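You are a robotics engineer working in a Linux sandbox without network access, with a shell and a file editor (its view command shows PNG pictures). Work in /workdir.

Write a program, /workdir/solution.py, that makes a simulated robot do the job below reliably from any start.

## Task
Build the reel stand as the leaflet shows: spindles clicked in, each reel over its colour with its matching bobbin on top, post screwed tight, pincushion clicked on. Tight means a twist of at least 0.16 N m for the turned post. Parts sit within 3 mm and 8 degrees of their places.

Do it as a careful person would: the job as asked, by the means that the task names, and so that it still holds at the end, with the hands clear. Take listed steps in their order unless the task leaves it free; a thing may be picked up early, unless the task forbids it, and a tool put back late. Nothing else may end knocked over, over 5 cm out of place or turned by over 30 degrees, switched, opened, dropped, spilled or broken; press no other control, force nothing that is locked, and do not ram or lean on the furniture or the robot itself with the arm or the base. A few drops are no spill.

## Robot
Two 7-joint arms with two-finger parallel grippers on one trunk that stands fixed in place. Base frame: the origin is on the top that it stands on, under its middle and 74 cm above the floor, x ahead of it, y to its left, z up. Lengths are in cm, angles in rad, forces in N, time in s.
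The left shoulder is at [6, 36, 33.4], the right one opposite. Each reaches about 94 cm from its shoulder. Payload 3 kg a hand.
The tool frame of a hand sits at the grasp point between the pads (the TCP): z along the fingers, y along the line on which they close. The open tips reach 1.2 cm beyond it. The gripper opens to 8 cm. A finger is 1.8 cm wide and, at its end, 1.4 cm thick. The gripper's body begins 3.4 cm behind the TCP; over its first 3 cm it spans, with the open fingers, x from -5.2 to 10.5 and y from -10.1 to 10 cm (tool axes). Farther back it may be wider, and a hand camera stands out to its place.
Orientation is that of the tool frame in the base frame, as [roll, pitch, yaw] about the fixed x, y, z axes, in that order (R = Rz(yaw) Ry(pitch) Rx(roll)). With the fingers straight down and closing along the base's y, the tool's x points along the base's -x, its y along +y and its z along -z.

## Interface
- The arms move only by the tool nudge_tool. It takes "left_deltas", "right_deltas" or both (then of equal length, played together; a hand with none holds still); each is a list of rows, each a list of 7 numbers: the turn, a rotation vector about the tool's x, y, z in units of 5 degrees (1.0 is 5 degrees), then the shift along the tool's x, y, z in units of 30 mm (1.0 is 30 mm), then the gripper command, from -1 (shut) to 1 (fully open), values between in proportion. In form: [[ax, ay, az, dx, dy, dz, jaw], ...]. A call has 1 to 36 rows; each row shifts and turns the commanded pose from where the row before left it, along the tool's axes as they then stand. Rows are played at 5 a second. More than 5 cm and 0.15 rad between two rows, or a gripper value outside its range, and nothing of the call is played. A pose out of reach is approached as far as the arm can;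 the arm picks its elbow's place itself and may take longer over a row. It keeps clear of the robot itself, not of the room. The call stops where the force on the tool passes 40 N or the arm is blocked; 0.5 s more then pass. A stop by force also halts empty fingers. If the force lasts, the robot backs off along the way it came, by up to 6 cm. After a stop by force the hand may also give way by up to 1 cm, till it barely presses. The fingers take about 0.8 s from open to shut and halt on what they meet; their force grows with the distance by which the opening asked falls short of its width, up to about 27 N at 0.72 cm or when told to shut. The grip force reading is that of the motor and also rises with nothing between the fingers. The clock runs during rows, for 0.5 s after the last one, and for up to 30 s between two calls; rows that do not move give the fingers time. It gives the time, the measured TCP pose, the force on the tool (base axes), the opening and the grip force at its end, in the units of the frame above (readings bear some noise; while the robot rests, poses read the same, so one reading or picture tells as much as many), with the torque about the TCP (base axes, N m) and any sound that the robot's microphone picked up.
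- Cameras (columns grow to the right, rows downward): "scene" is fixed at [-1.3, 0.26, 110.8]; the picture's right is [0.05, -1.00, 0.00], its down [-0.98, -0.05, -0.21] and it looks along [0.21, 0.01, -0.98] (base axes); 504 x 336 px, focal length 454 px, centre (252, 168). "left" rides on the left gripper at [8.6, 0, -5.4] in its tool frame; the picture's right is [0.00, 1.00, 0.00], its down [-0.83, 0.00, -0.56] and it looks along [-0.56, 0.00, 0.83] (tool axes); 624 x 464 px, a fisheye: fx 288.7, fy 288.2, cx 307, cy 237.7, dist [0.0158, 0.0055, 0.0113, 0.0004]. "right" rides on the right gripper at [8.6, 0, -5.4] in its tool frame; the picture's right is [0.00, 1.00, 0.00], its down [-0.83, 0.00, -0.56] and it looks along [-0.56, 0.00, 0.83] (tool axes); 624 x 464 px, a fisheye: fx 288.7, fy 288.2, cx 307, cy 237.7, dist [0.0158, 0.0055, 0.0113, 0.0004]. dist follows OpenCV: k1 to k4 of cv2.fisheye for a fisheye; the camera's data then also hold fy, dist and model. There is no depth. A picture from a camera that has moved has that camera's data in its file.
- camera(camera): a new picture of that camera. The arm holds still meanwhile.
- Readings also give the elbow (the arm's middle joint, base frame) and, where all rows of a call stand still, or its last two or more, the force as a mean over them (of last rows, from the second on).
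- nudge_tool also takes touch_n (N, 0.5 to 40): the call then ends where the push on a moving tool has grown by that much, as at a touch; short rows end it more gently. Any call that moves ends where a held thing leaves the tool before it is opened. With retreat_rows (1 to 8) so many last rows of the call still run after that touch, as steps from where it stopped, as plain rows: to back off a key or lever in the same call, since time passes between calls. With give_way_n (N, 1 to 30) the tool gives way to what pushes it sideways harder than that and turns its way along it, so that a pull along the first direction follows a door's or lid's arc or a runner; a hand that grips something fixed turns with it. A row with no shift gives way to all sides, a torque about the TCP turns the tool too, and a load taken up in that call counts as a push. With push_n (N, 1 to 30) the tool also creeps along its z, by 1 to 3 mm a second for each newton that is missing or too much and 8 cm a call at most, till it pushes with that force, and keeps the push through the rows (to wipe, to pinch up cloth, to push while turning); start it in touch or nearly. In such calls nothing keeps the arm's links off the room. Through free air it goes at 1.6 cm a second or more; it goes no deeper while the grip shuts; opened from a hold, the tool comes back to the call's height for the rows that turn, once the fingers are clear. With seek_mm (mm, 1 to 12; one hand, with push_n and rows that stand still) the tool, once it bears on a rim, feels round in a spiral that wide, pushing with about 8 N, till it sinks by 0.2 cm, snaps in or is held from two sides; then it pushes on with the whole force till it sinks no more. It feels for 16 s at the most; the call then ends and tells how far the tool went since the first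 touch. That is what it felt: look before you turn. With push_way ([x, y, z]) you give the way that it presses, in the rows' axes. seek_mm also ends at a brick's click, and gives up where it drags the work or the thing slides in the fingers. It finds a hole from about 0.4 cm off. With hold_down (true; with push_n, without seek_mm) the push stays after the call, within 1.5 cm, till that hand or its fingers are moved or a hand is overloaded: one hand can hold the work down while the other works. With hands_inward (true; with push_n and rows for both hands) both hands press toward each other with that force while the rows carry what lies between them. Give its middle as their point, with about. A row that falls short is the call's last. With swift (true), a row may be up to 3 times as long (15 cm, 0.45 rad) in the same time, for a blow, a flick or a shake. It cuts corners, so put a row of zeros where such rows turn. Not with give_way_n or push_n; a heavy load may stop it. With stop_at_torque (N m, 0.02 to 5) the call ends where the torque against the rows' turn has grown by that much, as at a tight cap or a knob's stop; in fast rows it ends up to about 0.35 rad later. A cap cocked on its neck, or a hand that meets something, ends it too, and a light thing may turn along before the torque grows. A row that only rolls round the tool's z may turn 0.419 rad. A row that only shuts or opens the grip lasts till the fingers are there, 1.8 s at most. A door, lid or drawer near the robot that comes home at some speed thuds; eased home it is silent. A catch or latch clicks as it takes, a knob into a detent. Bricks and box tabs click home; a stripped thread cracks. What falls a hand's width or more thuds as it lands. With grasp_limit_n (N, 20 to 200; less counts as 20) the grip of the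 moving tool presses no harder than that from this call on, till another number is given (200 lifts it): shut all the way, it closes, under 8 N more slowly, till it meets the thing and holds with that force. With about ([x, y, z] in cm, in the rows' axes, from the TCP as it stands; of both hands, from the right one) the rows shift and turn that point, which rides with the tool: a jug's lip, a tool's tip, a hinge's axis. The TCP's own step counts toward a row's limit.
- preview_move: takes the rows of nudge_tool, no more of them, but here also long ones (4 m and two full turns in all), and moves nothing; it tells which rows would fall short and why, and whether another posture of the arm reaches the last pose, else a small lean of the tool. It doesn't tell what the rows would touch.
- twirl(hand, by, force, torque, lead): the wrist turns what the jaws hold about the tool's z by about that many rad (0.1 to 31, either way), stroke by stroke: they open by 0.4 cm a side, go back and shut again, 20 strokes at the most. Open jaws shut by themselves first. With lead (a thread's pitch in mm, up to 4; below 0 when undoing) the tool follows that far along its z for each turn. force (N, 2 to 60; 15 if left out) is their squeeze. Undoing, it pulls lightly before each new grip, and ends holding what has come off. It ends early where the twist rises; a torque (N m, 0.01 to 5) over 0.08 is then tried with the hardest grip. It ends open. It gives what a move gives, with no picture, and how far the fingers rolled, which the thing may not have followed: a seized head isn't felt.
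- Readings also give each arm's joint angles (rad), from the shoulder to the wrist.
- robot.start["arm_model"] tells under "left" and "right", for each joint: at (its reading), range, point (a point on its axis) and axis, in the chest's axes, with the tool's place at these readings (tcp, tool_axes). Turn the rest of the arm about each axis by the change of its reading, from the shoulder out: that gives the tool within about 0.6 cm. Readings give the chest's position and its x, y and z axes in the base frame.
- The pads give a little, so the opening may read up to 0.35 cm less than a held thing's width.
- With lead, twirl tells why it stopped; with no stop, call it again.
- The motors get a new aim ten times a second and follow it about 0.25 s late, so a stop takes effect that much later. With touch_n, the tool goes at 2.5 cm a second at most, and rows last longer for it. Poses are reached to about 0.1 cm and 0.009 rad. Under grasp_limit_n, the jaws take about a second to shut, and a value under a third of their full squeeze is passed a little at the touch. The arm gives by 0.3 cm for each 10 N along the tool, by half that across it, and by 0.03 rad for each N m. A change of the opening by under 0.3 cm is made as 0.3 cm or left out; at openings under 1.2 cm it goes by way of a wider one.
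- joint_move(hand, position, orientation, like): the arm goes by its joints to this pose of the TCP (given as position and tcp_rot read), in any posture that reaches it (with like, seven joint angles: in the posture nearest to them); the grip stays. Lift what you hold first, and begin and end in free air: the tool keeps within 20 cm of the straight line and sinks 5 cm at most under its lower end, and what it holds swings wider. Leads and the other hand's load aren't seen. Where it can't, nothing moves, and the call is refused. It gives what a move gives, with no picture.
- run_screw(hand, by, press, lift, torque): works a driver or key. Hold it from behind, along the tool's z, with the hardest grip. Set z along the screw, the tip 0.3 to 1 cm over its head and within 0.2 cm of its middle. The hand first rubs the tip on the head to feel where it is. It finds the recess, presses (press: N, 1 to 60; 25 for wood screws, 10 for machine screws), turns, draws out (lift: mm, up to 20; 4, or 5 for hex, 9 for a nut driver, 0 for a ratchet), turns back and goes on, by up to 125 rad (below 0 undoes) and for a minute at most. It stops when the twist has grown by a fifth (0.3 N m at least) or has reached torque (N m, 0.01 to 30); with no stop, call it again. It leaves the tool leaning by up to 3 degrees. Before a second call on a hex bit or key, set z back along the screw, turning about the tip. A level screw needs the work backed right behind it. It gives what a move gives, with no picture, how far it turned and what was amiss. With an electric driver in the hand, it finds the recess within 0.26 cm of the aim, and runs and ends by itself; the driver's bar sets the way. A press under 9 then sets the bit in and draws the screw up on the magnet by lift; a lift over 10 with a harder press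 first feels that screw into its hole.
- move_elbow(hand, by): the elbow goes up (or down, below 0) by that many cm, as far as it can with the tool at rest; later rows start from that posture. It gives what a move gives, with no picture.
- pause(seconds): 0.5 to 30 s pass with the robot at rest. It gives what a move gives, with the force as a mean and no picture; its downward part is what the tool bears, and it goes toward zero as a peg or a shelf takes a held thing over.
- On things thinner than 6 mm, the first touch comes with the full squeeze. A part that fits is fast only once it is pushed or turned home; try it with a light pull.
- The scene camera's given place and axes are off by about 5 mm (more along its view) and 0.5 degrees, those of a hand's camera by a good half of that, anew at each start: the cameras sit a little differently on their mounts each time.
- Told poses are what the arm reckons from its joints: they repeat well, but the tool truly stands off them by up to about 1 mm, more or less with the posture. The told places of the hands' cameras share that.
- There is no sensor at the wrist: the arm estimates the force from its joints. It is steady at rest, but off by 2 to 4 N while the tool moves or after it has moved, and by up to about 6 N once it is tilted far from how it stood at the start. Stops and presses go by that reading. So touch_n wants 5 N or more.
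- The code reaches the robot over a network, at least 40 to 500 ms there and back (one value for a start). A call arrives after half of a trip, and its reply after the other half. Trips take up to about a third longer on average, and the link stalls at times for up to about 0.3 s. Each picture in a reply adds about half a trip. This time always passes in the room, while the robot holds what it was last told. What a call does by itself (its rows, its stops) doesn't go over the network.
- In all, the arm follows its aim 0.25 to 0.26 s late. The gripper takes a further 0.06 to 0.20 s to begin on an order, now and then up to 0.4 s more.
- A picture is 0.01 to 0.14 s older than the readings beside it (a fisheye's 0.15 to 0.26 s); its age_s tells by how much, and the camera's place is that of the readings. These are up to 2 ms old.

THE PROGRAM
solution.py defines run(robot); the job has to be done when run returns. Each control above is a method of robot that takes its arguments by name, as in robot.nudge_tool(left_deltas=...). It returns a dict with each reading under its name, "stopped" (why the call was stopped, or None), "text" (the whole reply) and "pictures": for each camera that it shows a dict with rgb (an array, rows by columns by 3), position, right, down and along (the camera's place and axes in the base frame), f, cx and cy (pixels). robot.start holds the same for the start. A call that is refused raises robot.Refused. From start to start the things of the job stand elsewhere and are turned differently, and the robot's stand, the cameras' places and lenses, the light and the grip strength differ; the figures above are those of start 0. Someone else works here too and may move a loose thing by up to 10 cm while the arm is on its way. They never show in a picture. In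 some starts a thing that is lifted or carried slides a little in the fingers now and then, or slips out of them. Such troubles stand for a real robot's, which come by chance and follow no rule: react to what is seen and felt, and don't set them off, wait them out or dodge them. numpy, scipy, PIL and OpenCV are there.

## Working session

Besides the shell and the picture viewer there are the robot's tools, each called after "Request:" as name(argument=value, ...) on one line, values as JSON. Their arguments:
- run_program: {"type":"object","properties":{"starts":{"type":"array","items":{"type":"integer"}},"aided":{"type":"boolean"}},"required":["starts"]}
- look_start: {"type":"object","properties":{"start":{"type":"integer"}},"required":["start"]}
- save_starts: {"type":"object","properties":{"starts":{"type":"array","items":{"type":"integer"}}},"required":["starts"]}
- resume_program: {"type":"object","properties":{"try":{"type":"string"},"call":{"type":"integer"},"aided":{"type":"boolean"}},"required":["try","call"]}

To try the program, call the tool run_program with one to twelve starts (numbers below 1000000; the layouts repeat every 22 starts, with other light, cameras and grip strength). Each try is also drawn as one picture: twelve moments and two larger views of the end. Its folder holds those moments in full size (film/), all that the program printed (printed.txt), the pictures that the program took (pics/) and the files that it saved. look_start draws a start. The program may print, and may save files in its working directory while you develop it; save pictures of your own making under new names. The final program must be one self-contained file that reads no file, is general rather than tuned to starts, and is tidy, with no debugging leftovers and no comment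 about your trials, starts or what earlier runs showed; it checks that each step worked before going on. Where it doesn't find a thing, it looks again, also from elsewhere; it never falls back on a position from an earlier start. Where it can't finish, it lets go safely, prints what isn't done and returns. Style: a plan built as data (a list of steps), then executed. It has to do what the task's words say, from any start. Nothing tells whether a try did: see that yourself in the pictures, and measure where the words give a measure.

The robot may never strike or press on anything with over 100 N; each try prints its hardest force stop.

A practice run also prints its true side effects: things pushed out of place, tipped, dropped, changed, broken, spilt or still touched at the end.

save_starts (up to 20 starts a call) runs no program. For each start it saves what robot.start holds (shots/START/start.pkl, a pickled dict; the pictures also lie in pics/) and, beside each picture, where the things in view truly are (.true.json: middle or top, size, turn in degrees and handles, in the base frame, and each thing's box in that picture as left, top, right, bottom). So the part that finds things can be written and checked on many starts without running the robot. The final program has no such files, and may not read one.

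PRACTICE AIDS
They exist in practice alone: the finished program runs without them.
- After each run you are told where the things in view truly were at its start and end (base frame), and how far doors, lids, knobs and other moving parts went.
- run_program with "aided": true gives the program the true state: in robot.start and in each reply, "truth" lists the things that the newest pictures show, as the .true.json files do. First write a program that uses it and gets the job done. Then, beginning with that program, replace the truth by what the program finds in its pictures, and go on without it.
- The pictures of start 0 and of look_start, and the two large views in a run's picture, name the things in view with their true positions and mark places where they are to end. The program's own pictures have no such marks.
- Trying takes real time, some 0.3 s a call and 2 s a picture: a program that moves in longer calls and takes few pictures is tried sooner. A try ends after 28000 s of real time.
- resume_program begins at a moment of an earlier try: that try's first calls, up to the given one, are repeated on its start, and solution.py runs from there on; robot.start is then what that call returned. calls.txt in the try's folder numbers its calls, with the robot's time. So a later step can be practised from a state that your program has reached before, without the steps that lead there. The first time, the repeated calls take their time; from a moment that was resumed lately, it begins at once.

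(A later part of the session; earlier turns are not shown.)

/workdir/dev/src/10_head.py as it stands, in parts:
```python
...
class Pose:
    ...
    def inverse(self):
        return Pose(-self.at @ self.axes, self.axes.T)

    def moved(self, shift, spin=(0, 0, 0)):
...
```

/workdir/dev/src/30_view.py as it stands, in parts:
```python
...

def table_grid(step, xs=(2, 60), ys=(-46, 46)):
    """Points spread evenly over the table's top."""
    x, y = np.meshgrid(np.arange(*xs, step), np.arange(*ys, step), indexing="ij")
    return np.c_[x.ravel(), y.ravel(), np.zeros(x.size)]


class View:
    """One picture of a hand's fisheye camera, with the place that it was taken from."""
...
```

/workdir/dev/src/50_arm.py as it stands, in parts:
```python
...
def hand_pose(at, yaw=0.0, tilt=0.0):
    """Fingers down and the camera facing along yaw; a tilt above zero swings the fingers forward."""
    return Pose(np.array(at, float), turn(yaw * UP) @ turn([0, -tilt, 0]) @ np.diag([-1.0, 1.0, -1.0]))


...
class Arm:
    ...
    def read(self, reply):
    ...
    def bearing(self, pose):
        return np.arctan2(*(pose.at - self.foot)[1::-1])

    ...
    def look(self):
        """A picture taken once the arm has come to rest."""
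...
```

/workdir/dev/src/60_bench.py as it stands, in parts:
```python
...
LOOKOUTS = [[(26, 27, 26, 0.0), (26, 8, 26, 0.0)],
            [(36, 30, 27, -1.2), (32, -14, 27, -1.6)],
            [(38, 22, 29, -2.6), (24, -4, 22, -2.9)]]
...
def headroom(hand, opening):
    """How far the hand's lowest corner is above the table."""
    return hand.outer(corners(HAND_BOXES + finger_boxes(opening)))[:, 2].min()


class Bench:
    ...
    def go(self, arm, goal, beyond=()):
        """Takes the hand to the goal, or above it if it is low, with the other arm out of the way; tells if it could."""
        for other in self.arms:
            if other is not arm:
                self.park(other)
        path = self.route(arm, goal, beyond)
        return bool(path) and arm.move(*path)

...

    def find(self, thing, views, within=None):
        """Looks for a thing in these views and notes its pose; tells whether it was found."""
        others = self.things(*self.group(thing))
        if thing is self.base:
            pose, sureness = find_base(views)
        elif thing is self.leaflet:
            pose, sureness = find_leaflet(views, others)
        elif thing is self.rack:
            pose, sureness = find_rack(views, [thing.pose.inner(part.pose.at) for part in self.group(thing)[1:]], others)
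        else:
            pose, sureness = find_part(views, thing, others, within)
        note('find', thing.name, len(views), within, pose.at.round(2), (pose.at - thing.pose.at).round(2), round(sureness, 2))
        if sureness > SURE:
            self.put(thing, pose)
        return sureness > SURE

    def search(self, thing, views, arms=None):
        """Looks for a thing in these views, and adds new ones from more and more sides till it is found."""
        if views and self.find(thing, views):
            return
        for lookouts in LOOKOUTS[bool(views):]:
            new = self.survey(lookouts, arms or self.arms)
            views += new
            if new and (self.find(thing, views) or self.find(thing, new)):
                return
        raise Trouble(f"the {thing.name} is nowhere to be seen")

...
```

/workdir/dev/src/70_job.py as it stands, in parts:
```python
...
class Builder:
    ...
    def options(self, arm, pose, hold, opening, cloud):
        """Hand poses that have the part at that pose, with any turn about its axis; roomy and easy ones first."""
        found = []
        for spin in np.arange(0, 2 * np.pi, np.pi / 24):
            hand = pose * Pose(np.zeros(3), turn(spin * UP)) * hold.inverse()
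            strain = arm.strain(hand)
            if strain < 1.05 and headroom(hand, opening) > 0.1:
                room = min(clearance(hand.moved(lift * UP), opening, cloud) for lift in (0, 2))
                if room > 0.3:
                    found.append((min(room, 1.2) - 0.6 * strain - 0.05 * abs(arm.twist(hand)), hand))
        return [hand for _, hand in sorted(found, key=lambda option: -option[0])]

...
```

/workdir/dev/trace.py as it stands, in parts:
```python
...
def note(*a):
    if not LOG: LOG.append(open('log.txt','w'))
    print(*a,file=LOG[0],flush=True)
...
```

```bash
cd /workdir && python3 - <<'EOF'
import re
def sub(f,a,b,n=1):
    s=open(f).read(); assert s.count(a)>=1,(f,a); open(f,'w').write(s.replace(a,b) if n==0 else s.replace(a,b,n))
sub('dev/src/10_head.py','''        return Pose(-self.at @ self.axes, self.axes.T)
''','''        back = np.linalg.inv(self.axes)
        return Pose(-back @ self.at, back)
''')
sub('dev/src/70_job.py','if strain < 1.05 and headroom(hand, opening) > 0.1:','if strain < 1.05 and headroom(hand, opening) > -0.2:')
sub('dev/src/30_view.py','xs=(2, 60), ys=(-46, 46)','xs=(2, 60), ys=(-43, 43)')
sub('dev/src/40_find.py','xs=(2, 60), ys=(-46, 46)','xs=(2, 60), ys=(-43, 43)')
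sub('dev/src/60_bench.py','''    def find(self, thing, views, within=None):''','''    def look_round(self, place):
        """Views of a place from three sides, by the arm that gets there more easily."""
        arm = min(self.arms, key=lambda arm: abs(np.linalg.norm(place[:2] - arm.foot[:2]) - 48))
        arm.asked = arm.asked if arm.load else 8.0
        neutral = arm.bearing(Pose(place)) - arm.sign * np.pi / 4
        return [arm.look() for twist in (-2.0, 0.0, 2.0)
                if self.go(arm, hand_pose([*place[:2], 21], neutral + twist, -0.2))]

    def find(self, thing, views, within=None):''')
sub('dev/src/60_bench.py','''        if views and self.find(thing, views):
            return
        for lookouts in LOOKOUTS[bool(views):]:''','''        if views and self.find(thing, views):
            return
        if not views and thing in self.parts:
            views += self.look_round(thing.pose.at)
            dump(self, thing, views)
            if views and self.find(thing, views):
                return
        for lookouts in LOOKOUTS[bool(views):]:''')
EOF
cat >> dev/trace.py <<'EOF'
DUMPS=[]
def dump(bench, thing, views):
    import pickle
    P=lambda p:(p.at,p.axes)
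    things=[bench.base,bench.leaflet,bench.rack,*bench.parts]
    d=dict(aim=things.index(thing),things=[(t.shape.name,t.colour,P(t.pose),things.index(t.on) if t.on else None,t.known) for t in things],
           views=[dict(picture=v.picture,tool=P(v.tool),opening=v.opening,eye=P(v.eye)) for v in views])
    pickle.dump(d,open(f'dump{len(DUMPS)}.pkl','wb')); DUMPS.append(1); note('DUMP',len(DUMPS)-1,thing.name,thing.pose.at)
_view_init=View.__init__
def _keep(self,picture,*a):
    _view_init(self,picture,*a); self.picture=picture
View.__init__=_keep
EOF
sh dev/build.sh
```

```text
(no output)
```

Request:
run_program(starts=[44,45,46,47,48,49,50,51,52,53,54,55], aided=true)

```text
start 44: the program ran to its end; ended at 474 s after 701 calls; force stops 0; side effects: ss reel green is still touched; picture: runs/027_start44/film.png
truly, at the start (base frame, cm): stepped base middle [26.5, -1.9, 2.4], turned -114.0 degrees; red reel middle [40.7, 17.8, 2.3], turned -166.0 degrees; red bobbin middle [13.9, -24.8, 0.6], turned -168.0 degrees; yellow reel middle [17.5, 18.3, 2.3], turned 157.0 degrees; yellow bobbin middle [18.3, -20.3, 0.6], turned -160.0 degrees; green reel middle [20.8, 35.1, 2.3], turned 166.0 degrees; green bobbin middle [26.2, -19.7, 0.6], turned 176.0 degrees; blue reel middle [20.6, 24.7, 2.3], turned -166.0 degrees; blue bobbin middle [28.7, -27.2, 0.6], turned 178.0 degrees; purple reel middle [30.9, 17.6, 2.3], turned 175.0 degrees; purple bobbin middle [24.3, -24.4, 0.6], turned 160.0 degrees; pink reel middle [27.4, 25.0, 2.3], turned 155.0 degrees; pink bobbin middle [42.9, -8.8, 0.6], turned 161.0 degrees; spindle middle [36.3, -23.2, 5.4], turned -163.0 degrees; spindle middle [37.5, -27.2, 5.4], turned -163.0 degrees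; spindle middle [38.8, -31.3, 5.4], turned -163.0 degrees
truly, at the end (base frame, cm): stepped base middle [26.4, -1.9, 2.4], turned -114.0 degrees; red reel middle [40.7, 17.8, 2.3], turned -166.0 degrees; red bobbin middle [13.9, -24.8, 0.6], turned -168.0 degrees; yellow reel middle [17.5, 18.3, 2.3], turned 157.0 degrees; yellow bobbin middle [18.3, -20.3, 0.6], turned -160.0 degrees; green reel middle [27.9, 33.9, 4.7], turned 157.0 degrees; green bobbin middle [26.2, -19.7, 0.6], turned 176.0 degrees; blue reel middle [20.6, 24.7, 2.3], turned -166.0 degrees; blue bobbin middle [28.7, -27.2, 0.6], turned 178.0 degrees; purple reel middle [30.9, 17.6, 2.3], turned 175.0 degrees; purple bobbin middle [24.3, -24.4, 0.6], turned 160.0 degrees; pink reel middle [27.4, 25.0, 2.3], turned 155.0 degrees; pink bobbin middle [42.9, -8.8, 0.6], turned 161.0 degrees; spindle middle [30.9, 0.8, 8.2], turned -146.0 degrees; spindle middle [28.4, -4.7, 8.2], turned -151.0 degrees; turned post middle [40.2, 24.1, 3.5], turned -155.0 degrees
green reel on its spindle: the hand has no way to that place
green reel on its spindle: the hand has no way to that place
green reel on its spindle: the hand has no way to that place
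green reel on its spindle: the hand has no way to that place
green reel on its spindle: the hand has no way to that place
green reel on its spindle: the hand has no way to that place
green reel on its spindle: the hand has no way to that place
green reel on its spindle: the hand has no way to that place
giving up

start 45: the program ran to its end; ended at 513 s after 348 calls; force stops 0; side effects: none; picture: runs/027_start45/film.png
truly, at the start (base frame, cm): stepped base middle [22.0, -3.3, 2.4], turned -92.0 degrees; red reel middle [28.6, 24.0, 2.3], turned 164.0 degrees; yellow bobbin middle [31.8, -35.9, 0.6], turned -148.0 degrees; green reel middle [22.4, 31.5, 2.3], turned -172.0 degrees; blue reel middle [37.0, 19.2, 2.3], turned -148.0 degrees; blue bobbin middle [32.7, -13.2, 0.6], turned -154.0 degrees; purple reel middle [35.4, 12.9, 2.3], turned -180.0 degrees; purple bobbin middle [28.1, -28.9, 0.6], turned -152.0 degrees; pink reel middle [17.8, 23.6, 2.3], turned 172.0 degrees; pink bobbin middle [37.6, -7.6, 0.6], turned 168.0 degrees; spindle middle [33.4, -18.1, 5.4], turned -179.0 degrees; spindle middle [33.5, -22.3, 5.4], turned -179.0 degrees; spindle middle [33.6, -26.5, 5.4], turned -179.0 degrees; spindle middle [37.6, -18.0, 5.4], turned -179.0 degrees; spindle middle [37.7, -22.2, 5.4], turned -179.0 degrees; spindle middle [37.8, -26.4, 5.4], turned -179.0 degrees
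truly, at the end (base frame, cm): stepped base middle [22.0, -3.3, 2.4], turned -92.0 degrees; red reel middle [28.6, 24.0, 2.3], turned 164.0 degrees; red bobbin middle [14.8, -24.2, 0.6], turned 177.0 degrees; yellow bobbin middle [31.8, -35.9, 0.6], turned -148.0 degrees; green bobbin middle [11.1, -17.2, 0.6], turned 147.0 degrees; blue reel middle [37.0, 19.2, 2.3], turned -148.0 degrees; blue bobbin middle [32.7, -13.2, 0.6], turned -154.0 degrees; purple reel middle [35.4, 12.9, 2.3], turned -180.0 degrees; purple bobbin middle [28.1, -28.9, 0.6], turned -152.0 degrees; pink bobbin middle [37.6, -7.6, 0.6], turned 168.0 degrees; spindle middle [33.4, -18.1, 5.4], turned -179.0 degrees; spindle middle [33.5, -22.3, 5.4], turned -179.0 degrees; spindle middle [33.6, -26.5, 5.4], turned 175.0 degrees; spindle middle [19.1, 1.1, 5.8], turned -160.0 degrees; spindle middle [19.0, -4.9, 5.8], turned -162.0 degrees; pincushion middle [40.4, 30.3, 2.2], turned 163.0 degrees
spindle clicked into the green socket: the spindle is not in the fingers
spindle clicked into the green socket: the spindle is not where it was
spindle clicked into the green socket: the spindle is not where it was
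spindle clicked into the green socket: the spindle is not where it was
spindle clicked into the green socket: the spindle is not where it was
spindle clicked into the green socket: the spindle is not where it was
spindle clicked into the green socket: the spindle is not where it was
spindle clicked into the green socket: the spindle is not where it was
giving up

start 46: the program ran to its end; ended at 1152 s after 852 calls; force stops 0; side effects: none; picture: runs/027_start46/film.png
truly, at the start (base frame, cm): stepped base middle [30.7, -0.6, 2.4], turned -77.0 degrees; red reel middle [29.1, 27.2, 2.3], turned -176.0 degrees; red bobbin middle [9.5, -19.1, 0.6], turned 158.0 degrees; yellow reel middle [18.2, 16.7, 2.3], turned -180.0 degrees; yellow bobbin middle [14.5, -23.4, 0.6], turned -160.0 degrees; green reel middle [22.4, 36.0, 2.3], turned -160.0 degrees; green bobbin middle [14.8, -10.9, 0.6], turned -166.0 degrees; blue reel middle [28.8, 35.4, 2.3], turned 176.0 degrees; blue bobbin middle [29.0, -26.3, 0.6], turned -178.0 degrees; purple reel middle [15.8, 10.2, 2.3], turned -165.0 degrees; purple bobbin middle [20.8, -21.8, 0.6], turned 146.0 degrees; pink reel middle [9.1, 13.7, 2.3], turned 155.0 degrees; pink bobbin middle [28.7, -20.8, 0.6], turned -176.0 degrees; spindle middle [34.6, -23.4, 5.4], turned -171.0 degrees; spindle middle [35.3, -27.6, 5.4], turned -171.0 degrees; spindle middle [36.0, -31.7, 5.4], turned -171.0 degrees
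truly, at the end (base frame, cm): stepped base middle [30.7, -0.6, 2.4], turned -77.0 degrees; red reel middle [31.3, 10.0, 8.3], turned 175.0 degrees; red bobbin middle [31.3, 10.0, 11.1], turned 179.0 degrees; yellow reel middle [32.6, 4.1, 8.3], turned 171.0 degrees; yellow bobbin middle [32.6, 4.1, 11.1], turned -124.0 degrees; green reel middle [33.9, -1.6, 8.3], turned -176.0 degrees; green bobbin middle [34.0, -1.7, 11.1], turned -110.0 degrees; blue reel middle [25.4, 8.7, 5.9], turned -118.0 degrees; blue bobbin middle [25.4, 8.6, 8.7], turned 164.0 degrees; purple reel middle [26.7, 2.8, 5.9], turned -92.0 degrees; purple bobbin middle [26.8, 2.8, 8.7], turned 114.0 degrees; pink reel middle [28.1, -3.0, 5.9], turned -165.0 degrees; pink bobbin middle [28.1, -3.1, 8.7], turned 143.0 degrees; spindle middle [31.3, 10.0, 8.2], turned -152.0 degrees; spindle middle [32.6, 4.2, 8.2], turned -152.0 degrees; spindle middle [34.0, -1.7, 8.2], turned -159.0 degrees
green bobbin on its spindle: the green bobbin is not where it was

start 47: the program ran to its end; ended at 846 s after 892 calls; force stops 0; side effects: ss bobbin red is still touched; picture: runs/027_start47/film.png
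truly, at the start (base frame, cm): stepped base middle [26.2, -0.4, 2.4], turned -70.0 degrees; red reel middle [33.9, 24.4, 2.3], turned 159.0 degrees; red bobbin middle [23.5, -35.3, 0.6], turned -164.0 degrees; yellow reel middle [20.2, 21.2, 2.3], turned 174.0 degrees; yellow bobbin middle [23.5, -30.8, 0.6], turned -179.0 degrees; green bobbin middle [21.3, -20.9, 0.6], turned -154.0 degrees; blue reel middle [34.8, 32.4, 2.3], turned 169.0 degrees; blue bobbin middle [25.8, -18.2, 0.6], turned 160.0 degrees; purple reel middle [40.4, 13.3, 2.3], turned 161.0 degrees; purple bobbin middle [14.5, -23.9, 0.6], turned 169.0 degrees; pink reel middle [26.6, 23.0, 2.3], turned -178.0 degrees; pink bobbin middle [25.8, -25.0, 0.6], turned 151.0 degrees; spindle middle [37.2, -21.8, 5.4], turned 169.0 degrees; spindle middle [36.4, -26.0, 5.4], turned 169.0 degrees; spindle middle [35.6, -30.1, 5.4], turned 169.0 degrees; spindle middle [41.3, -22.6, 5.4], turned 169.0 degrees
truly, at the end (base frame, cm): stepped base middle [26.1, -0.3, 2.4], turned -70.0 degrees; red reel middle [25.4, 10.4, 8.3], turned 156.0 degrees; red bobbin middle [28.0, -33.9, 3.0], turned -158.0 degrees; yellow reel middle [27.4, 4.7, 8.3], turned 152.0 degrees; yellow bobbin middle [27.4, 4.7, 11.1], turned -120.0 degrees; blue reel middle [34.8, 32.4, 2.3], turned 169.0 degrees; blue bobbin middle [25.8, -18.2, 0.6], turned 160.0 degrees; purple reel middle [40.4, 13.3, 2.3], turned 161.0 degrees; purple bobbin middle [14.5, -23.9, 0.6], turned 169.0 degrees; pink reel middle [26.6, 23.0, 2.3], turned -178.0 degrees; pink bobbin middle [25.8, -25.0, 0.6], turned 151.0 degrees; spindle middle [21.8, 2.6, 5.8], turned -155.0 degrees; spindle middle [19.8, 8.3, 5.8], turned -155.0 degrees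; spindle middle [27.5, 4.7, 8.2], turned -177.0 degrees; spindle middle [25.4, 10.3, 8.2], turned -178.0 degrees; turned post middle [41.3, 19.4, 3.5], turned -154.0 degrees
green reel on its spindle: the green reel is not where it was
red bobbin on its spindle: the red bobbin is not where it was
red bobbin on its spindle: the hand has no way to that place
red bobbin on its spindle: the hand has no way to that place
red bobbin on its spindle: the hand has no way to that place
red bobbin on its spindle: the hand has no way to that place
red bobbin on its spindle: the hand has no way to that place
red bobbin on its spindle: the hand has no way to that place
red bobbin on its spindle: the hand has no way to that place
giving up

start 48: the program ran to its end; ended at 1151 s after 811 calls; force stops 0; side effects: none; picture: runs/027_start48/film.png
truly, at the start (base frame, cm): stepped base middle [33.9, 0.1, 2.4], turned -97.0 degrees; red reel middle [33.7, 25.6, 2.3], turned 159.0 degrees; red bobbin middle [16.8, -30.8, 0.6], turned 165.0 degrees; yellow reel middle [12.3, 5.1, 2.3], turned 167.0 degrees; yellow bobbin middle [30.1, -34.9, 0.6], turned -164.0 degrees; green reel middle [29.0, 37.4, 2.3], turned 180.0 degrees; green bobbin middle [16.2, -17.1, 0.6], turned 178.0 degrees; blue reel middle [30.5, 31.5, 2.3], turned -171.0 degrees; blue bobbin middle [28.5, -26.5, 0.6], turned -169.0 degrees; purple reel middle [20.7, 11.1, 2.3], turned -173.0 degrees; purple bobbin middle [25.7, -18.0, 0.6], turned -159.0 degrees; pink reel middle [16.2, 26.2, 2.3], turned -157.0 degrees; pink bobbin middle [21.5, -23.5, 0.6], turned -153.0 degrees; spindle middle [35.9, -24.7, 5.4], turned -172.0 degrees; spindle middle [36.4, -28.8, 5.4], turned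 -172.0 degrees; spindle middle [37.0, -33.0, 5.4], turned -172.0 degrees
truly, at the end (base frame, cm): stepped base middle [33.9, 0.3, 2.4], turned -98.0 degrees; red reel middle [38.1, 10.0, 8.3], turned 85.0 degrees; red bobbin middle [38.2, 10.0, 11.1], turned -119.0 degrees; yellow reel middle [37.4, 4.1, 8.3], turned 107.0 degrees; yellow bobbin middle [37.4, 4.1, 11.1], turned -142.0 degrees; green reel middle [36.6, -1.8, 8.3], turned 171.0 degrees; green bobbin middle [36.6, -1.8, 11.1], turned -153.0 degrees; blue reel middle [32.2, 10.9, 5.9], turned -134.0 degrees; blue bobbin middle [32.2, 10.8, 8.7], turned -117.0 degrees; purple reel middle [31.5, 5.0, 5.9], turned -120.0 degrees; purple bobbin middle [31.5, 4.9, 8.7], turned 142.0 degrees; pink reel middle [30.7, -1.0, 5.9], turned -142.0 degrees; pink bobbin middle [30.7, -1.0, 8.7], turned -168.0 degrees; spindle middle [38.2, 10.0, 8.2], turned -154.0 degrees; spindle middle [37.4, 4.1, 8.2], turned -151.0 degrees; spindle middle [36.6, -1.9, 8.2], turned -159.0 degrees
purple reel on its spindle: the purple reel is not where it was

start 49: the program ran to its end; ended at 184 s after 129 calls; force stops 0; side effects: none; picture: runs/027_start49/film.png
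truly, at the start (base frame, cm): stepped base middle [32.4, 0.6, 2.4], turned -106.0 degrees; red reel middle [34.9, 27.5, 2.3], turned -168.0 degrees; red bobbin middle [18.8, -28.0, 0.6], turned -155.0 degrees; yellow reel middle [25.7, 19.2, 2.3], turned 153.0 degrees; yellow bobbin middle [26.2, -31.5, 0.6], turned 162.0 degrees; green reel middle [20.2, 26.7, 2.3], turned 168.0 degrees; green bobbin middle [11.8, -8.7, 0.6], turned -147.0 degrees; blue reel middle [26.5, 33.4, 2.3], turned -167.0 degrees; blue bobbin middle [18.9, -23.6, 0.6], turned -168.0 degrees; purple reel middle [31.2, 19.8, 2.3], turned 177.0 degrees; purple bobbin middle [16.1, -17.0, 0.6], turned -176.0 degrees; pink reel middle [15.1, 19.8, 2.3], turned -161.0 degrees; pink bobbin middle [27.3, -23.5, 0.6], turned -153.0 degrees; spindle middle [35.0, -22.7, 5.4], turned 177.0 degrees; spindle middle [34.7, -26.8, 5.4], turned 177.0 degrees; spindle middle [34.5, -31.0, 5.4], turned 177.0 degrees
truly, at the end (base frame, cm): stepped base middle [32.4, 0.6, 2.4], turned -106.0 degrees; red reel middle [34.9, 27.5, 2.3], turned -168.0 degrees; red bobbin middle [18.8, -28.0, 0.6], turned -155.0 degrees; yellow reel middle [25.7, 19.2, 2.3], turned 153.0 degrees; green reel middle [20.2, 26.7, 2.3], turned 168.0 degrees; green bobbin middle [11.8, -8.7, 0.6], turned -147.0 degrees; blue reel middle [26.5, 33.4, 2.3], turned -167.0 degrees; blue bobbin middle [18.9, -23.6, 0.6], turned -168.0 degrees; purple reel middle [31.2, 19.8, 2.3], turned 177.0 degrees; purple bobbin middle [16.1, -17.0, 0.6], turned -176.0 degrees; pink reel middle [15.1, 19.8, 2.3], turned -161.0 degrees; spindle middle [35.0, -22.6, 5.4], turned -171.0 degrees; spindle middle [34.7, -26.8, 5.4], turned 177.0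 degrees; spindle middle [34.5, -31.0, 5.4], turned 177.0 degrees; spindle middle [39.2, -22.9, 5.4], turned 177.0 degrees; spindle middle [38.9, -27.1, 5.4], turned 177.0 degrees
spindle clicked into the pink socket: the spindle is not in the fingers
spindle clicked into the pink socket: the spindle is not where it was
spindle clicked into the pink socket: no hand can get at the spindle
spindle clicked into the pink socket: no hand can get at the spindle
spindle clicked into the pink socket: no hand can get at the spindle
spindle clicked into the pink socket: no hand can get at the spindle
spindle clicked into the pink socket: no hand can get at the spindle
spindle clicked into the pink socket: no hand can get at the spindle
giving up

start 50: the program ran to its end; ended at 575 s after 491 calls; force stops 0; side effects: none; picture: runs/027_start50/film.png
truly, at the start (base frame, cm): stepped base middle [22.2, -0.6, 2.4], turned -64.0 degrees; red reel middle [32.6, 25.8, 2.3], turned 173.0 degrees; red bobbin middle [14.2, -28.1, 0.6], turned -157.0 degrees; yellow reel middle [12.3, 18.9, 2.3], turned 154.0 degrees; yellow bobbin middle [26.7, -34.7, 0.6], turned 165.0 degrees; green reel middle [21.9, 35.4, 2.3], turned 157.0 degrees; green bobbin middle [15.1, -19.8, 0.6], turned 149.0 degrees; blue reel middle [32.2, 35.5, 2.3], turned 149.0 degrees; blue bobbin middle [25.4, -27.5, 0.6], turned 147.0 degrees; purple reel middle [22.0, 20.0, 2.3], turned 157.0 degrees; purple bobbin middle [20.2, -29.8, 0.6], turned 162.0 degrees; pink reel middle [24.1, 29.0, 2.3], turned 163.0 degrees; pink bobbin middle [21.8, -18.8, 0.6], turned -170.0 degrees; spindle middle [31.8, -19.9, 5.4], turned -175.0 degrees; spindle middle [32.2, -24.1, 5.4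], turned -175.0 degrees; spindle middle [32.5, -28.3, 5.4], turned -175.0 degrees
truly, at the end (base frame, cm): stepped base middle [22.2, -0.6, 2.4], turned -64.0 degrees; red reel middle [20.4, 10.0, 8.3], turned -171.0 degrees; red bobbin middle [14.2, -28.1, 0.6], turned -157.0 degrees; yellow reel middle [23.0, 4.6, 8.3], turned -156.0 degrees; yellow bobbin middle [23.0, 4.5, 11.1], turned -177.0 degrees; green reel middle [25.7, -0.8, 8.3], turned 123.0 degrees; green bobbin middle [25.7, -0.8, 11.1], turned 168.0 degrees; blue reel middle [32.2, 35.5, 2.3], turned 149.0 degrees; blue bobbin middle [25.4, -27.5, 0.6], turned 147.0 degrees; purple reel middle [22.0, 20.0, 2.3], turned 157.0 degrees; purple bobbin middle [20.2, -29.8, 0.6], turned 162.0 degrees; pink bobbin middle [21.8, -18.8, 0.6], turned -170.0 degrees; spindle middle [20.3, -3.5, 5.8], turned -164.0 degrees; spindle middle [17.7, 1.9, 5.8], turned -164.0 degrees; spindle middle [15.0, 7.3, 5.8], turned -164.0 degrees; spindle middle [25.7, -0.8, 8.2], turned -178.0 degrees
red bobbin on its spindle: no hand can get at the red bobbin
red bobbin on its spindle: no hand can get at the red bobbin
red bobbin on its spindle: no hand can get at the red bobbin
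red bobbin on its spindle: no hand can get at the red bobbin
red bobbin on its spindle: no hand can get at the red bobbin
red bobbin on its spindle: no hand can get at the red bobbin
red bobbin on its spindle: no hand can get at the red bobbin
red bobbin on its spindle: no hand can get at the red bobbin
giving up

start 51: the program ran to its end; ended at 640 s after 669 calls; force stops 0; side effects: ss bobbin green is still touched; picture: runs/027_start51/film.png
truly, at the start (base frame, cm): stepped base middle [30.2, 1.0, 2.4], turned -106.0 degrees; red reel middle [14.9, 12.7, 2.3], turned -177.0 degrees; yellow reel middle [16.8, 5.7, 2.3], turned -161.0 degrees; yellow bobbin middle [26.9, -35.4, 0.6], turned -159.0 degrees; green reel middle [22.0, 35.9, 2.3], turned -164.0 degrees; blue reel middle [30.3, 35.3, 2.3], turned 153.0 degrees; blue bobbin middle [28.2, -29.0, 0.6], turned 160.0 degrees; purple reel middle [24.2, 20.3, 2.3], turned -178.0 degrees; pink reel middle [21.1, 30.6, 2.3], turned -179.0 degrees; spindle middle [34.4, -22.0, 5.4], turned 176.0 degrees; spindle middle [34.1, -26.2, 5.4], turned 176.0 degrees; spindle middle [33.8, -30.4, 5.4], turned 176.0 degrees; spindle middle [38.6, -22.3, 5.4], turned 176.0 degrees; spindle middle [38.3, -26.5, 5.4], turned 176.0 degrees; spindle middle [38.0, -30.7, 5.4], turned 176.0 degrees; turned post middle [34.0, 23.6, 3.5], turned -171.0 degrees
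truly, at the end (base frame, cm): stepped base middle [30.2, 1.0, 2.4], turned -105.0 degrees; red reel middle [35.8, 10.1, 8.3], turned 159.0 degrees; red bobbin middle [19.0, -34.6, 0.6], turned -155.0 degrees; yellow reel middle [34.2, 4.3, 8.3], turned 176.0 degrees; yellow bobbin middle [26.9, -35.4, 0.6], turned -159.0 degrees; green reel middle [32.6, -1.5, 8.3], turned 176.0 degrees; green bobbin middle [14.4, -18.8, 3.1], turned -165.0 degrees; blue bobbin middle [28.2, -29.0, 0.6], turned 160.0 degrees; purple reel middle [24.2, 20.3, 2.3], turned -178.0 degrees; purple bobbin middle [16.3, -29.9, 0.6], turned 154.0 degrees; pink bobbin middle [19.2, -18.0, 0.6], turned 178.0 degrees; spindle middle [26.8, 0.1, 5.8], turned -151.0 degrees; spindle middle [28.4, 5.9, 5.8], turned -143.0 degrees; spindle middle [30.0, 11.7, 5.8], turned -136.0 degrees; spindle middle [32.6, -1.5, 8.2], turned -172.0 degrees; spindle middle [34.2, 4.3, 8.2], turned -165.0 degrees
green reel on its spindle: the green reel is not where it was
green bobbin on its spindle: the hand has no way to that place
green bobbin on its spindle: the hand has no way to that place
green bobbin on its spindle: the hand has no way to that place
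green bobbin on its spindle: the hand has no way to that place
green bobbin on its spindle: the hand has no way to that place
green bobbin on its spindle: the hand has no way to that place
green bobbin on its spindle: the hand has no way to that place
green bobbin on its spindle: the hand has no way to that place
giving up

start 52: the program ran to its end; ended at 1308 s after 855 calls; force stops 0; side effects: none; picture: runs/027_start52/film.png
truly, at the start (base frame, cm): stepped base middle [26.9, -0.6, 2.4], turned -94.0 degrees; red reel middle [43.7, 12.7, 2.3], turned 154.0 degrees; yellow bobbin middle [39.6, -33.1, 0.6], turned -153.0 degrees; green reel middle [21.3, 32.4, 2.3], turned -178.0 degrees; green bobbin middle [21.6, -20.0, 0.6], turned -160.0 degrees; blue reel middle [33.3, 23.8, 2.3], turned 177.0 degrees; blue bobbin middle [29.4, -25.1, 0.6], turned -165.0 degrees; purple reel middle [26.6, 18.3, 2.3], turned 177.0 degrees; purple bobbin middle [26.0, -18.5, 0.6], turned -150.0 degrees; pink reel middle [38.2, 22.4, 2.3], turned 173.0 degrees; spindle middle [36.3, -18.5, 5.4], turned 171.0 degrees; spindle middle [35.6, -22.7, 5.4], turned 171.0 degrees; spindle middle [34.9, -26.8, 5.4], turned 171.0 degrees; spindle middle [40.4, -19.2, 5.4], turned 171.0 degrees; spindle middle [39.8, -23.3, 5.4], turned 171.0 degrees; spindle middle [39.1, -27.5, 5.4], turned 171.0 degrees
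truly, at the end (base frame, cm): stepped base middle [27.1, -0.8, 2.4], turned -95.0 degrees; red reel middle [31.0, 9.0, 8.3], turned 126.0 degrees; red bobbin middle [31.0, 9.1, 11.1], turned -134.0 degrees; yellow reel middle [30.4, 3.1, 8.3], turned 155.0 degrees; yellow bobbin middle [30.4, 3.1, 11.1], turned -145.0 degrees; green reel middle [29.9, -2.8, 8.3], turned 55.0 degrees; green bobbin middle [29.9, -2.8, 11.1], turned -144.0 degrees; blue reel middle [25.0, 9.6, 5.9], turned -145.0 degrees; blue bobbin middle [25.0, 9.6, 8.7], turned -30.0 degrees; purple reel middle [24.6, 3.6, 5.9], turned 109.0 degrees; purple bobbin middle [24.5, 3.7, 8.7], turned 159.0 degrees; pink reel middle [23.9, -2.3, 5.9], turned -148.0 degrees; pink bobbin middle [24.0, -2.3, 8.7], turned -126.0 degrees; spindle middle [23.9, -2.3, 5.8], turned -157.0 degrees; spindle middle [24.5, 3.7, 5.8], turned -152.0 degrees; spindle middle [25.1, 9.7, 5.8], turned -150.0 degrees
spindle clicked into the pink socket: the rack is not where it was
red bobbin on its spindle: there is no room for the fingers at the red bobbin

start 53: the program ran to its end; ended at 1241 s after 852 calls; force stops 0; side effects: none; picture: runs/027_start53/film.png
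truly, at the start (base frame, cm): stepped base middle [33.4, -0.2, 2.4], turned -87.0 degrees; red reel middle [32.4, 24.6, 2.3], turned 177.0 degrees; red bobbin middle [30.4, -36.6, 0.6], turned 179.0 degrees; yellow reel middle [27.3, 19.0, 2.3], turned 173.0 degrees; yellow bobbin middle [20.1, -17.8, 0.6], turned -174.0 degrees; green reel middle [22.1, 36.3, 2.3], turned -159.0 degrees; green bobbin middle [18.2, -13.4, 0.6], turned -167.0 degrees; blue reel middle [31.3, 31.7, 2.3], turned -172.0 degrees; blue bobbin middle [18.8, -26.0, 0.6], turned -174.0 degrees; purple reel middle [34.2, 18.2, 2.3], turned 163.0 degrees; purple bobbin middle [24.8, -20.3, 0.6], turned -178.0 degrees; pink reel middle [15.5, 21.7, 2.3], turned 148.0 degrees; pink bobbin middle [39.8, -17.2, 0.6], turned 178.0 degrees; spindle middle [38.1, -22.6, 5.4], turned 161.0 degrees; spindle middle [36.7, -26.6, 5.4], turned 161.0 degrees; spindle middle [35.4, -30.6, 5.4], turned 161.0 degrees
truly, at the end (base frame, cm): stepped base middle [33.4, -0.2, 2.4], turned -87.0 degrees; red reel middle [35.9, 10.1, 8.3], turned 164.0 degrees; red bobbin middle [35.9, 10.1, 11.1], turned -148.0 degrees; yellow reel middle [36.2, 4.1, 8.3], turned 123.0 degrees; yellow bobbin middle [36.2, 4.2, 11.1], turned -111.0 degrees; green reel middle [36.5, -1.8, 8.3], turned 76.0 degrees; green bobbin middle [36.5, -1.8, 11.1], turned -64.0 degrees; blue reel middle [30.0, 9.8, 5.9], turned -125.0 degrees; blue bobbin middle [29.9, 9.8, 8.7], turned -66.0 degrees; purple reel middle [30.2, 3.9, 5.9], turned 106.0 degrees; purple bobbin middle [30.2, 3.8, 8.7], turned 130.0 degrees; pink reel middle [30.4, -2.2, 5.9], turned -176.0 degrees; pink bobbin middle [30.4, -2.1, 8.7], turned 120.0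 degrees; spindle middle [35.9, 10.2, 8.2], turned -177.0 degrees; spindle middle [36.2, 4.2, 8.2], turned 175.0 degrees; spindle middle [36.5, -1.8, 8.2], turned 175.0 degrees
green bobbin on its spindle: the green bobbin is not in the fingers

start 54: the program ran to its end; ended at 1183 s after 844 calls; force stops 0; side effects: none; picture: runs/027_start54/film.png
truly, at the start (base frame, cm): stepped base middle [34.5, -0.2, 2.4], turned -73.0 degrees; red reel middle [33.4, 25.6, 2.3], turned -177.0 degrees; red bobbin middle [16.9, -20.7, 0.6], turned 174.0 degrees; yellow reel middle [16.7, 17.7, 2.3], turned 161.0 degrees; yellow bobbin middle [21.2, -30.0, 0.6], turned -171.0 degrees; green reel middle [20.7, 35.3, 2.3], turned -175.0 degrees; green bobbin middle [13.8, -7.1, 0.6], turned 147.0 degrees; blue reel middle [30.9, 31.6, 2.3], turned 167.0 degrees; blue bobbin middle [30.0, -29.8, 0.6], turned 161.0 degrees; purple reel middle [33.5, 20.2, 2.3], turned -173.0 degrees; purple bobbin middle [13.5, -25.2, 0.6], turned -149.0 degrees; pink reel middle [24.0, 26.2, 2.3], turned 167.0 degrees; pink bobbin middle [19.7, -7.7, 0.6], turned -145.0 degrees; spindle middle [37.2, -24.5, 5.4], turned -154.0 degrees; spindle middle [39.0, -28.3, 5.4], turned -154.0 degrees; spindle middle [40.9, -32.1, 5.4], turned -154.0 degrees
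truly, at the end (base frame, cm): stepped base middle [34.4, -0.3, 2.4], turned -74.0 degrees; red reel middle [34.4, 10.3, 8.3], turned 179.0 degrees; red bobbin middle [34.4, 10.4, 11.1], turned -151.0 degrees; yellow reel middle [36.0, 4.6, 8.3], turned 132.0 degrees; yellow bobbin middle [36.1, 4.6, 11.1], turned -95.0 degrees; green reel middle [37.7, -1.2, 8.3], turned -16.0 degrees; green bobbin middle [37.8, -1.2, 11.1], turned 163.0 degrees; blue reel middle [28.6, 8.7, 5.9], turned -132.0 degrees; blue bobbin middle [28.7, 8.7, 8.7], turned 124.0 degrees; purple reel middle [30.3, 3.0, 5.9], turned -29.0 degrees; purple bobbin middle [30.4, 3.0, 8.7], turned -167.0 degrees; pink reel middle [32.1, -2.7, 5.9], turned -132.0 degrees; pink bobbin middle [32.1, -2.8, 8.7], turned -104.0 degrees; spindle middle [32.1, -2.8, 5.8], turned -148.0 degrees; spindle middle [30.4, 2.9, 5.8], turned -141.0 degrees; spindle middle [28.7, 8.7, 5.8], turned -142.0 degrees
green bobbin on its spindle: the green bobbin is not where it was
post set on the stud: the post is not where it was
post set on the stud: the post is not where it was
post set on the stud: the post is not where it was

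start 55: the program ran to its end; ended at 1405 s after 945 calls; force stops 0; side effects: none; picture: runs/027_start55/film.png
truly, at the start (base frame, cm): stepped base middle [27.9, -0.2, 2.4], turned -97.0 degrees; red reel middle [29.9, 26.3, 2.3], turned 157.0 degrees; red bobbin middle [19.7, -30.0, 0.6], turned -165.0 degrees; yellow reel middle [11.2, 9.9, 2.3], turned -177.0 degrees; yellow bobbin middle [24.6, -32.7, 0.6], turned 166.0 degrees; green reel middle [13.2, 20.1, 2.3], turned 153.0 degrees; blue reel middle [18.6, 32.1, 2.3], turned -174.0 degrees; blue bobbin middle [16.5, -18.2, 0.6], turned 155.0 degrees; purple reel middle [31.8, 20.5, 2.3], turned -153.0 degrees; pink reel middle [22.5, 23.3, 2.3], turned -147.0 degrees; pink bobbin middle [24.4, -20.9, 0.6], turned 169.0 degrees; spindle middle [30.9, -21.0, 5.4], turned -180.0 degrees; spindle middle [30.9, -25.2, 5.4], turned -180.0 degrees; spindle middle [31.0, -29.4, 5.4], turned -180.0 degrees; spindle middle [35.1, -21.0, 5.4], turned -180.0 degrees; spindle middle [35.1, -25.2, 5.4], turned -180.0 degrees
truly, at the end (base frame, cm): stepped base middle [27.9, -0.3, 2.4], turned -98.0 degrees; red reel middle [32.2, 9.4, 8.3], turned 120.0 degrees; red bobbin middle [32.2, 9.4, 11.1], turned 0.0 degrees; yellow reel middle [31.4, 3.5, 8.3], turned 122.0 degrees; yellow bobbin middle [31.4, 3.5, 11.1], turned -45.0 degrees; green reel middle [30.6, -2.4, 8.3], turned 136.0 degrees; green bobbin middle [30.6, -2.4, 11.1], turned -61.0 degrees; blue reel middle [26.2, 10.2, 5.9], turned 156.0 degrees; blue bobbin middle [26.3, 10.2, 8.7], turned -137.0 degrees; purple reel middle [25.5, 4.4, 5.9], turned -101.0 degrees; purple bobbin middle [25.5, 4.4, 8.7], turned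 121.0 degrees; pink reel middle [24.7, -1.6, 5.9], turned -72.0 degrees; pink bobbin middle [24.7, -1.6, 8.7], turned 169.0 degrees; spindle middle [32.2, 9.5, 8.2], turned -165.0 degrees; spindle middle [31.4, 3.5, 8.2], turned -171.0 degrees; spindle middle [30.6, -2.4, 8.2], turned -178.0 degrees
pincushion clicked onto the post: the red pincushion is not where it was
```

```bash
cd /workdir; mkdir -p data/r027; for s in 44 45 46 47 48 49 50 51 52 53 54 55; do mkdir -p data/r027/s$s; cp -r runs/027_start$s/{log.txt,calls.txt,pics} data/r027/s$s/; cp runs/027_start$s/dump*.pkl data/r027/s$s/ 2>/dev/null; done; du -sh data/r027; for s in 44 47 51 50; do echo == $s; grep -m1 -B14 -A3 'TROUBLE.*\(no way\|no hand\)' data/r027/s$s/log.txt | cut -c1-190; done
```

```text
534M	data/r027
== 44
   [413.6] r [27.99 33.93 15.71] err [-0.01 -0.07  0.01] f [-0.9 -0.2  1.2] tz -0.23 w 4.6   
find green reel 1 2.0 [27.95 33.99  0.  ] [-0.05 -0.01  0.  ] 0.83
find purple reel 1 11.0 [30.94 17.56 -0.  ] [0. 0. 0.] 0.0
find post 1 11.0 [29.21 31.43 -0.  ] [-11.11   7.31   0.  ] 0.31
   [419.6] r [27.95 34.03  7.13] err [-0.05  0.03  0.03] f [-1.2 -1.2  2.3] tz 0.12 w 4.6 {'touch_n': 12}  
take green reel right (0, 0, 0) 1.96 room 3.79 strain 0.72
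find green reel 1 2.0 [27.93 33.98  0.  ] [-0.02 -0.01  0.  ] 0.82
find yellow reel 1 11.0 [17.41 18.28 -0.  ] [0. 0. 0.] 0.0
find purple reel 1 11.0 [30.94 17.56 -0.  ] [0. 0. 0.] 0.0
find post 1 11.0 [30.94 33.77 -0.  ] [-9.38  9.64  0.  ] 0.23
   [422.0] r [27.95 33.95  6.47] err [ 0.02 -0.03 -0.03] f [-0.5 -3.   0.7] tz 0.08 w 4.6   
   [423.6] r [27.93 33.99  4.16] err [-0.    0.01 -0.04] f [-1.6 -3.4  2.9] tz 0.17 w 4.6 {'touch_n': 8}  
   [424.8] r [27.94 33.99  4.18] err [0.01 0.   0.02] f [-1.5 -3.4  2.9] tz 0.17 w 2.94   
   [426.3] r [27.88 34.    6.67] err [-0.06  0.01 -0.01] f [ 0.6 -1.4 -1.2] tz -0.1 w 2.94   
TROUBLE green reel on its spindle the hand has no way to that place
TROUBLE green reel on its spindle the hand has no way to that place
TROUBLE green reel on its spindle the hand has no way to that place
TROUBLE green reel on its spindle the hand has no way to that place
== 47
   [764.8] l [ 27.95 -34.02   2.06] err [-0.04 -0.   -0.04] f [-2.1  1.3 -2.3] tz 0.14 w 1.95 {'touch_n': 8}  
   [766.4] l [ 28.02 -33.99   1.51] err [0.03 0.03 0.01] f [-2.   1.4 -1.3] tz 0.19 w 1.95 {'touch_n': 6}  
   [767.5] l [ 28.03 -33.98   1.5 ] err [ 0.01  0.01 -0.01] f [-2.1  1.4 -1.5] tz 0.19 w 3.15   
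   [768.8] l [ 28.04 -34.02   4.5 ] err [ 0.01 -0.04  0.  ] f [-1.5  0.6 -1.8] tz 0.08 w 3.15   
   [771.0] l [ 28.   -34.03  15.83] err [ 0.   -0.03  0.13] f [-1.2  1.2 -3.1] tz 0.01 w 3.75   
find red bobbin 1 2.0 [ 28.02 -33.94   0.  ] [0.02 0.06 0.  ] 0.89
   [778.5] l [ 27.99 -34.03   3.76] err [-0.01 -0.03 -0.04] f [-0.4  0.7 -2.3] tz 0.15 w 3.75 {'touch_n': 12}  
take red bobbin left (0, 0, 0) -2.09 room 3.97 strain 0.72
find red bobbin 1 2.0 [ 28.02 -33.94   0.  ] [0.01 0.   0.  ] 0.89
find blue bobbin 1 11.0 [ 25.71 -18.24  -0.  ] [0. 0. 0.] 0.0
   [781.0] l [ 28.   -33.94   3.2 ] err [-0.02  0.    0.02] f [-0.4  1.1 -2.1] tz 0.04 w 3.75   
   [782.5] l [ 28.02 -33.89   1.29] err [-0.    0.05 -0.11] f [-0.1 -0.5 -0.7] tz 0.02 w 3.75 {'touch_n': 8}  
   [783.7] l [ 27.99 -33.97   1.4 ] err [-0.03 -0.08  0.11] f [ 0.8 -0.4  1. ] tz 0.07 w 1.98   
   [785.2] l [ 28.05 -33.94   3.84] err [ 0.06  0.03 -0.06] f [-1.1  0.7 -2.5] tz -0.06 w 1.98   
TROUBLE red bobbin on its spindle the hand has no way to that place
TROUBLE red bobbin on its spindle the hand has no way to that place
TROUBLE red bobbin on its spindle the hand has no way to that place
TROUBLE red bobbin on its spindle the hand has no way to that place
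== 51
   [514.5] r [35.71 10.16 13.5 ] err [-0.05  0.04 -0.04] f [ 0.8  1.4 -0.1] tz -0.03 w 4.21   
refit base [ 0.01 -0.01 -0.01] 0.86
DONE red reel on its spindle [-0.01  0.06 -0.01] 0.93
   [522.2] r [ 39.82 -51.88  42.16] err [-0.18  0.12  0.16] f [ 0.3 -0.8 -1.2] tz -0.1 w 4.21   
   [528.2] l [ 14.26 -18.15  15.29] err [-0.14  0.45 -0.41] f [-0.9  1.1 -0.5] tz 0.2 w 3.78   
find green bobbin 1 2.0 [ 14.39 -18.72  -0.  ] [-0.01 -0.13 -0.  ] 0.86
   [535.6] l [ 14.43 -18.53   3.81] err [0.03 0.07 0.01] f [ 0.   0.2 -2.2] tz 0.24 w 3.78 {'touch_n': 12}  
take green bobbin left (0, 0, 0) -2.23 room 1.49 strain 0.94
find green bobbin 1 2.0 [ 14.39 -18.74  -0.  ] [ 0.   -0.02 -0.  ] 0.89
find purple bobbin 1 11.0 [ 17.14 -28.5   -0.  ] [ 0.78  1.31 -0.  ] 0.24
   [538.5] l [ 14.37 -18.8    3.18] err [-0.02 -0.06 -0.03] f [ 1.   0.8 -0.3] tz 0.18 w 3.78   
   [540.0] l [ 14.43 -18.7    1.4 ] err [0.04 0.04 0.  ] f [ 0.6  0.2 -2. ] tz 0.13 w 3.78 {'touch_n': 8}  
   [541.2] l [ 14.42 -18.7    1.41] err [-0.01  0.    0.01] f [ 0.6  0.2 -1.8] tz 0.12 w 1.97   
   [542.8] l [ 14.41 -18.77   3.91] err [-0.01 -0.07  0.  ] f [ 0.4 -0.4 -3.1] tz 0.03 w 1.97   
TROUBLE green bobbin on its spindle the hand has no way to that place
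TROUBLE green bobbin on its spindle the hand has no way to that place
TROUBLE green bobbin on its spindle the hand has no way to that place
TROUBLE green bobbin on its spindle the hand has no way to that place
== 50
refit base [-0.03 -0.01 -0.04] 0.8
find purple reel 1 11.0 [22.11 20.08 -0.  ] [0. 0. 0.] 0.0
find post 1 11.0 [26.03  8.55  0.  ] [-7.68 -9.14 -0.  ] 0.32
   [561.2] l [22.99  4.66 15.91] err [-0.05  0.09  0.  ] f [ 1.  -2.4  2.4] tz -0.01 w 1.97 {'touch_n': 12}  
refit base [-0.01 -0.01 -0.02] 0.8
held [ 0.041 -0.002  1.38 ] [-0.148  0.023  0.123] [-0.007  0.002 -1.   ] 0.88
   [564.0] l [23.04  4.49 14.64] err [ 0.04 -0.06 -0.01] f [ 0.9 -0.5  2.5] tz 0.07 w 1.97 {'touch_n': 8}  
   [565.8] l [22.99  4.54 13.89] err [-0.01 -0.01  0.04] f [ 0.6 -1.4  1.6] tz -0.01 w 1.97 {'touch_n': 7}  
   [567.7] l [23.    4.57 11.96] err [-0.    0.02  0.01] f [1.1 0.  3.2] tz 0.12 w 1.97 {'touch_n': 7} stopped in row 5 (left hand): the force on the tool changed by as much as was asked; th
engaged at [-0.    0.02  0.11] (0, 0)
   [568.7] l [23.01  4.56 11.95] err [ 0.01 -0.01 -0.01] f [ 1.1 -0.1  2.8] tz 0.12 w 3.17   
   [569.9] l [23.03  4.63 14.96] err [0.02 0.07 0.01] f [ 0.4 -0.5 -0.1] tz -0.15 w 3.17   
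refit base [ 0.01 -0.    0.02] 0.84
DONE yellow bobbin on its spindle [0.01 0.02 0.08] 0.79
TROUBLE red bobbin on its spindle no hand can get at the red bobbin
TROUBLE red bobbin on its spindle no hand can get at the red bobbin
TROUBLE red bobbin on its spindle no hand can get at the red bobbin
TROUBLE red bobbin on its spindle no hand can get at the red bobbin
```

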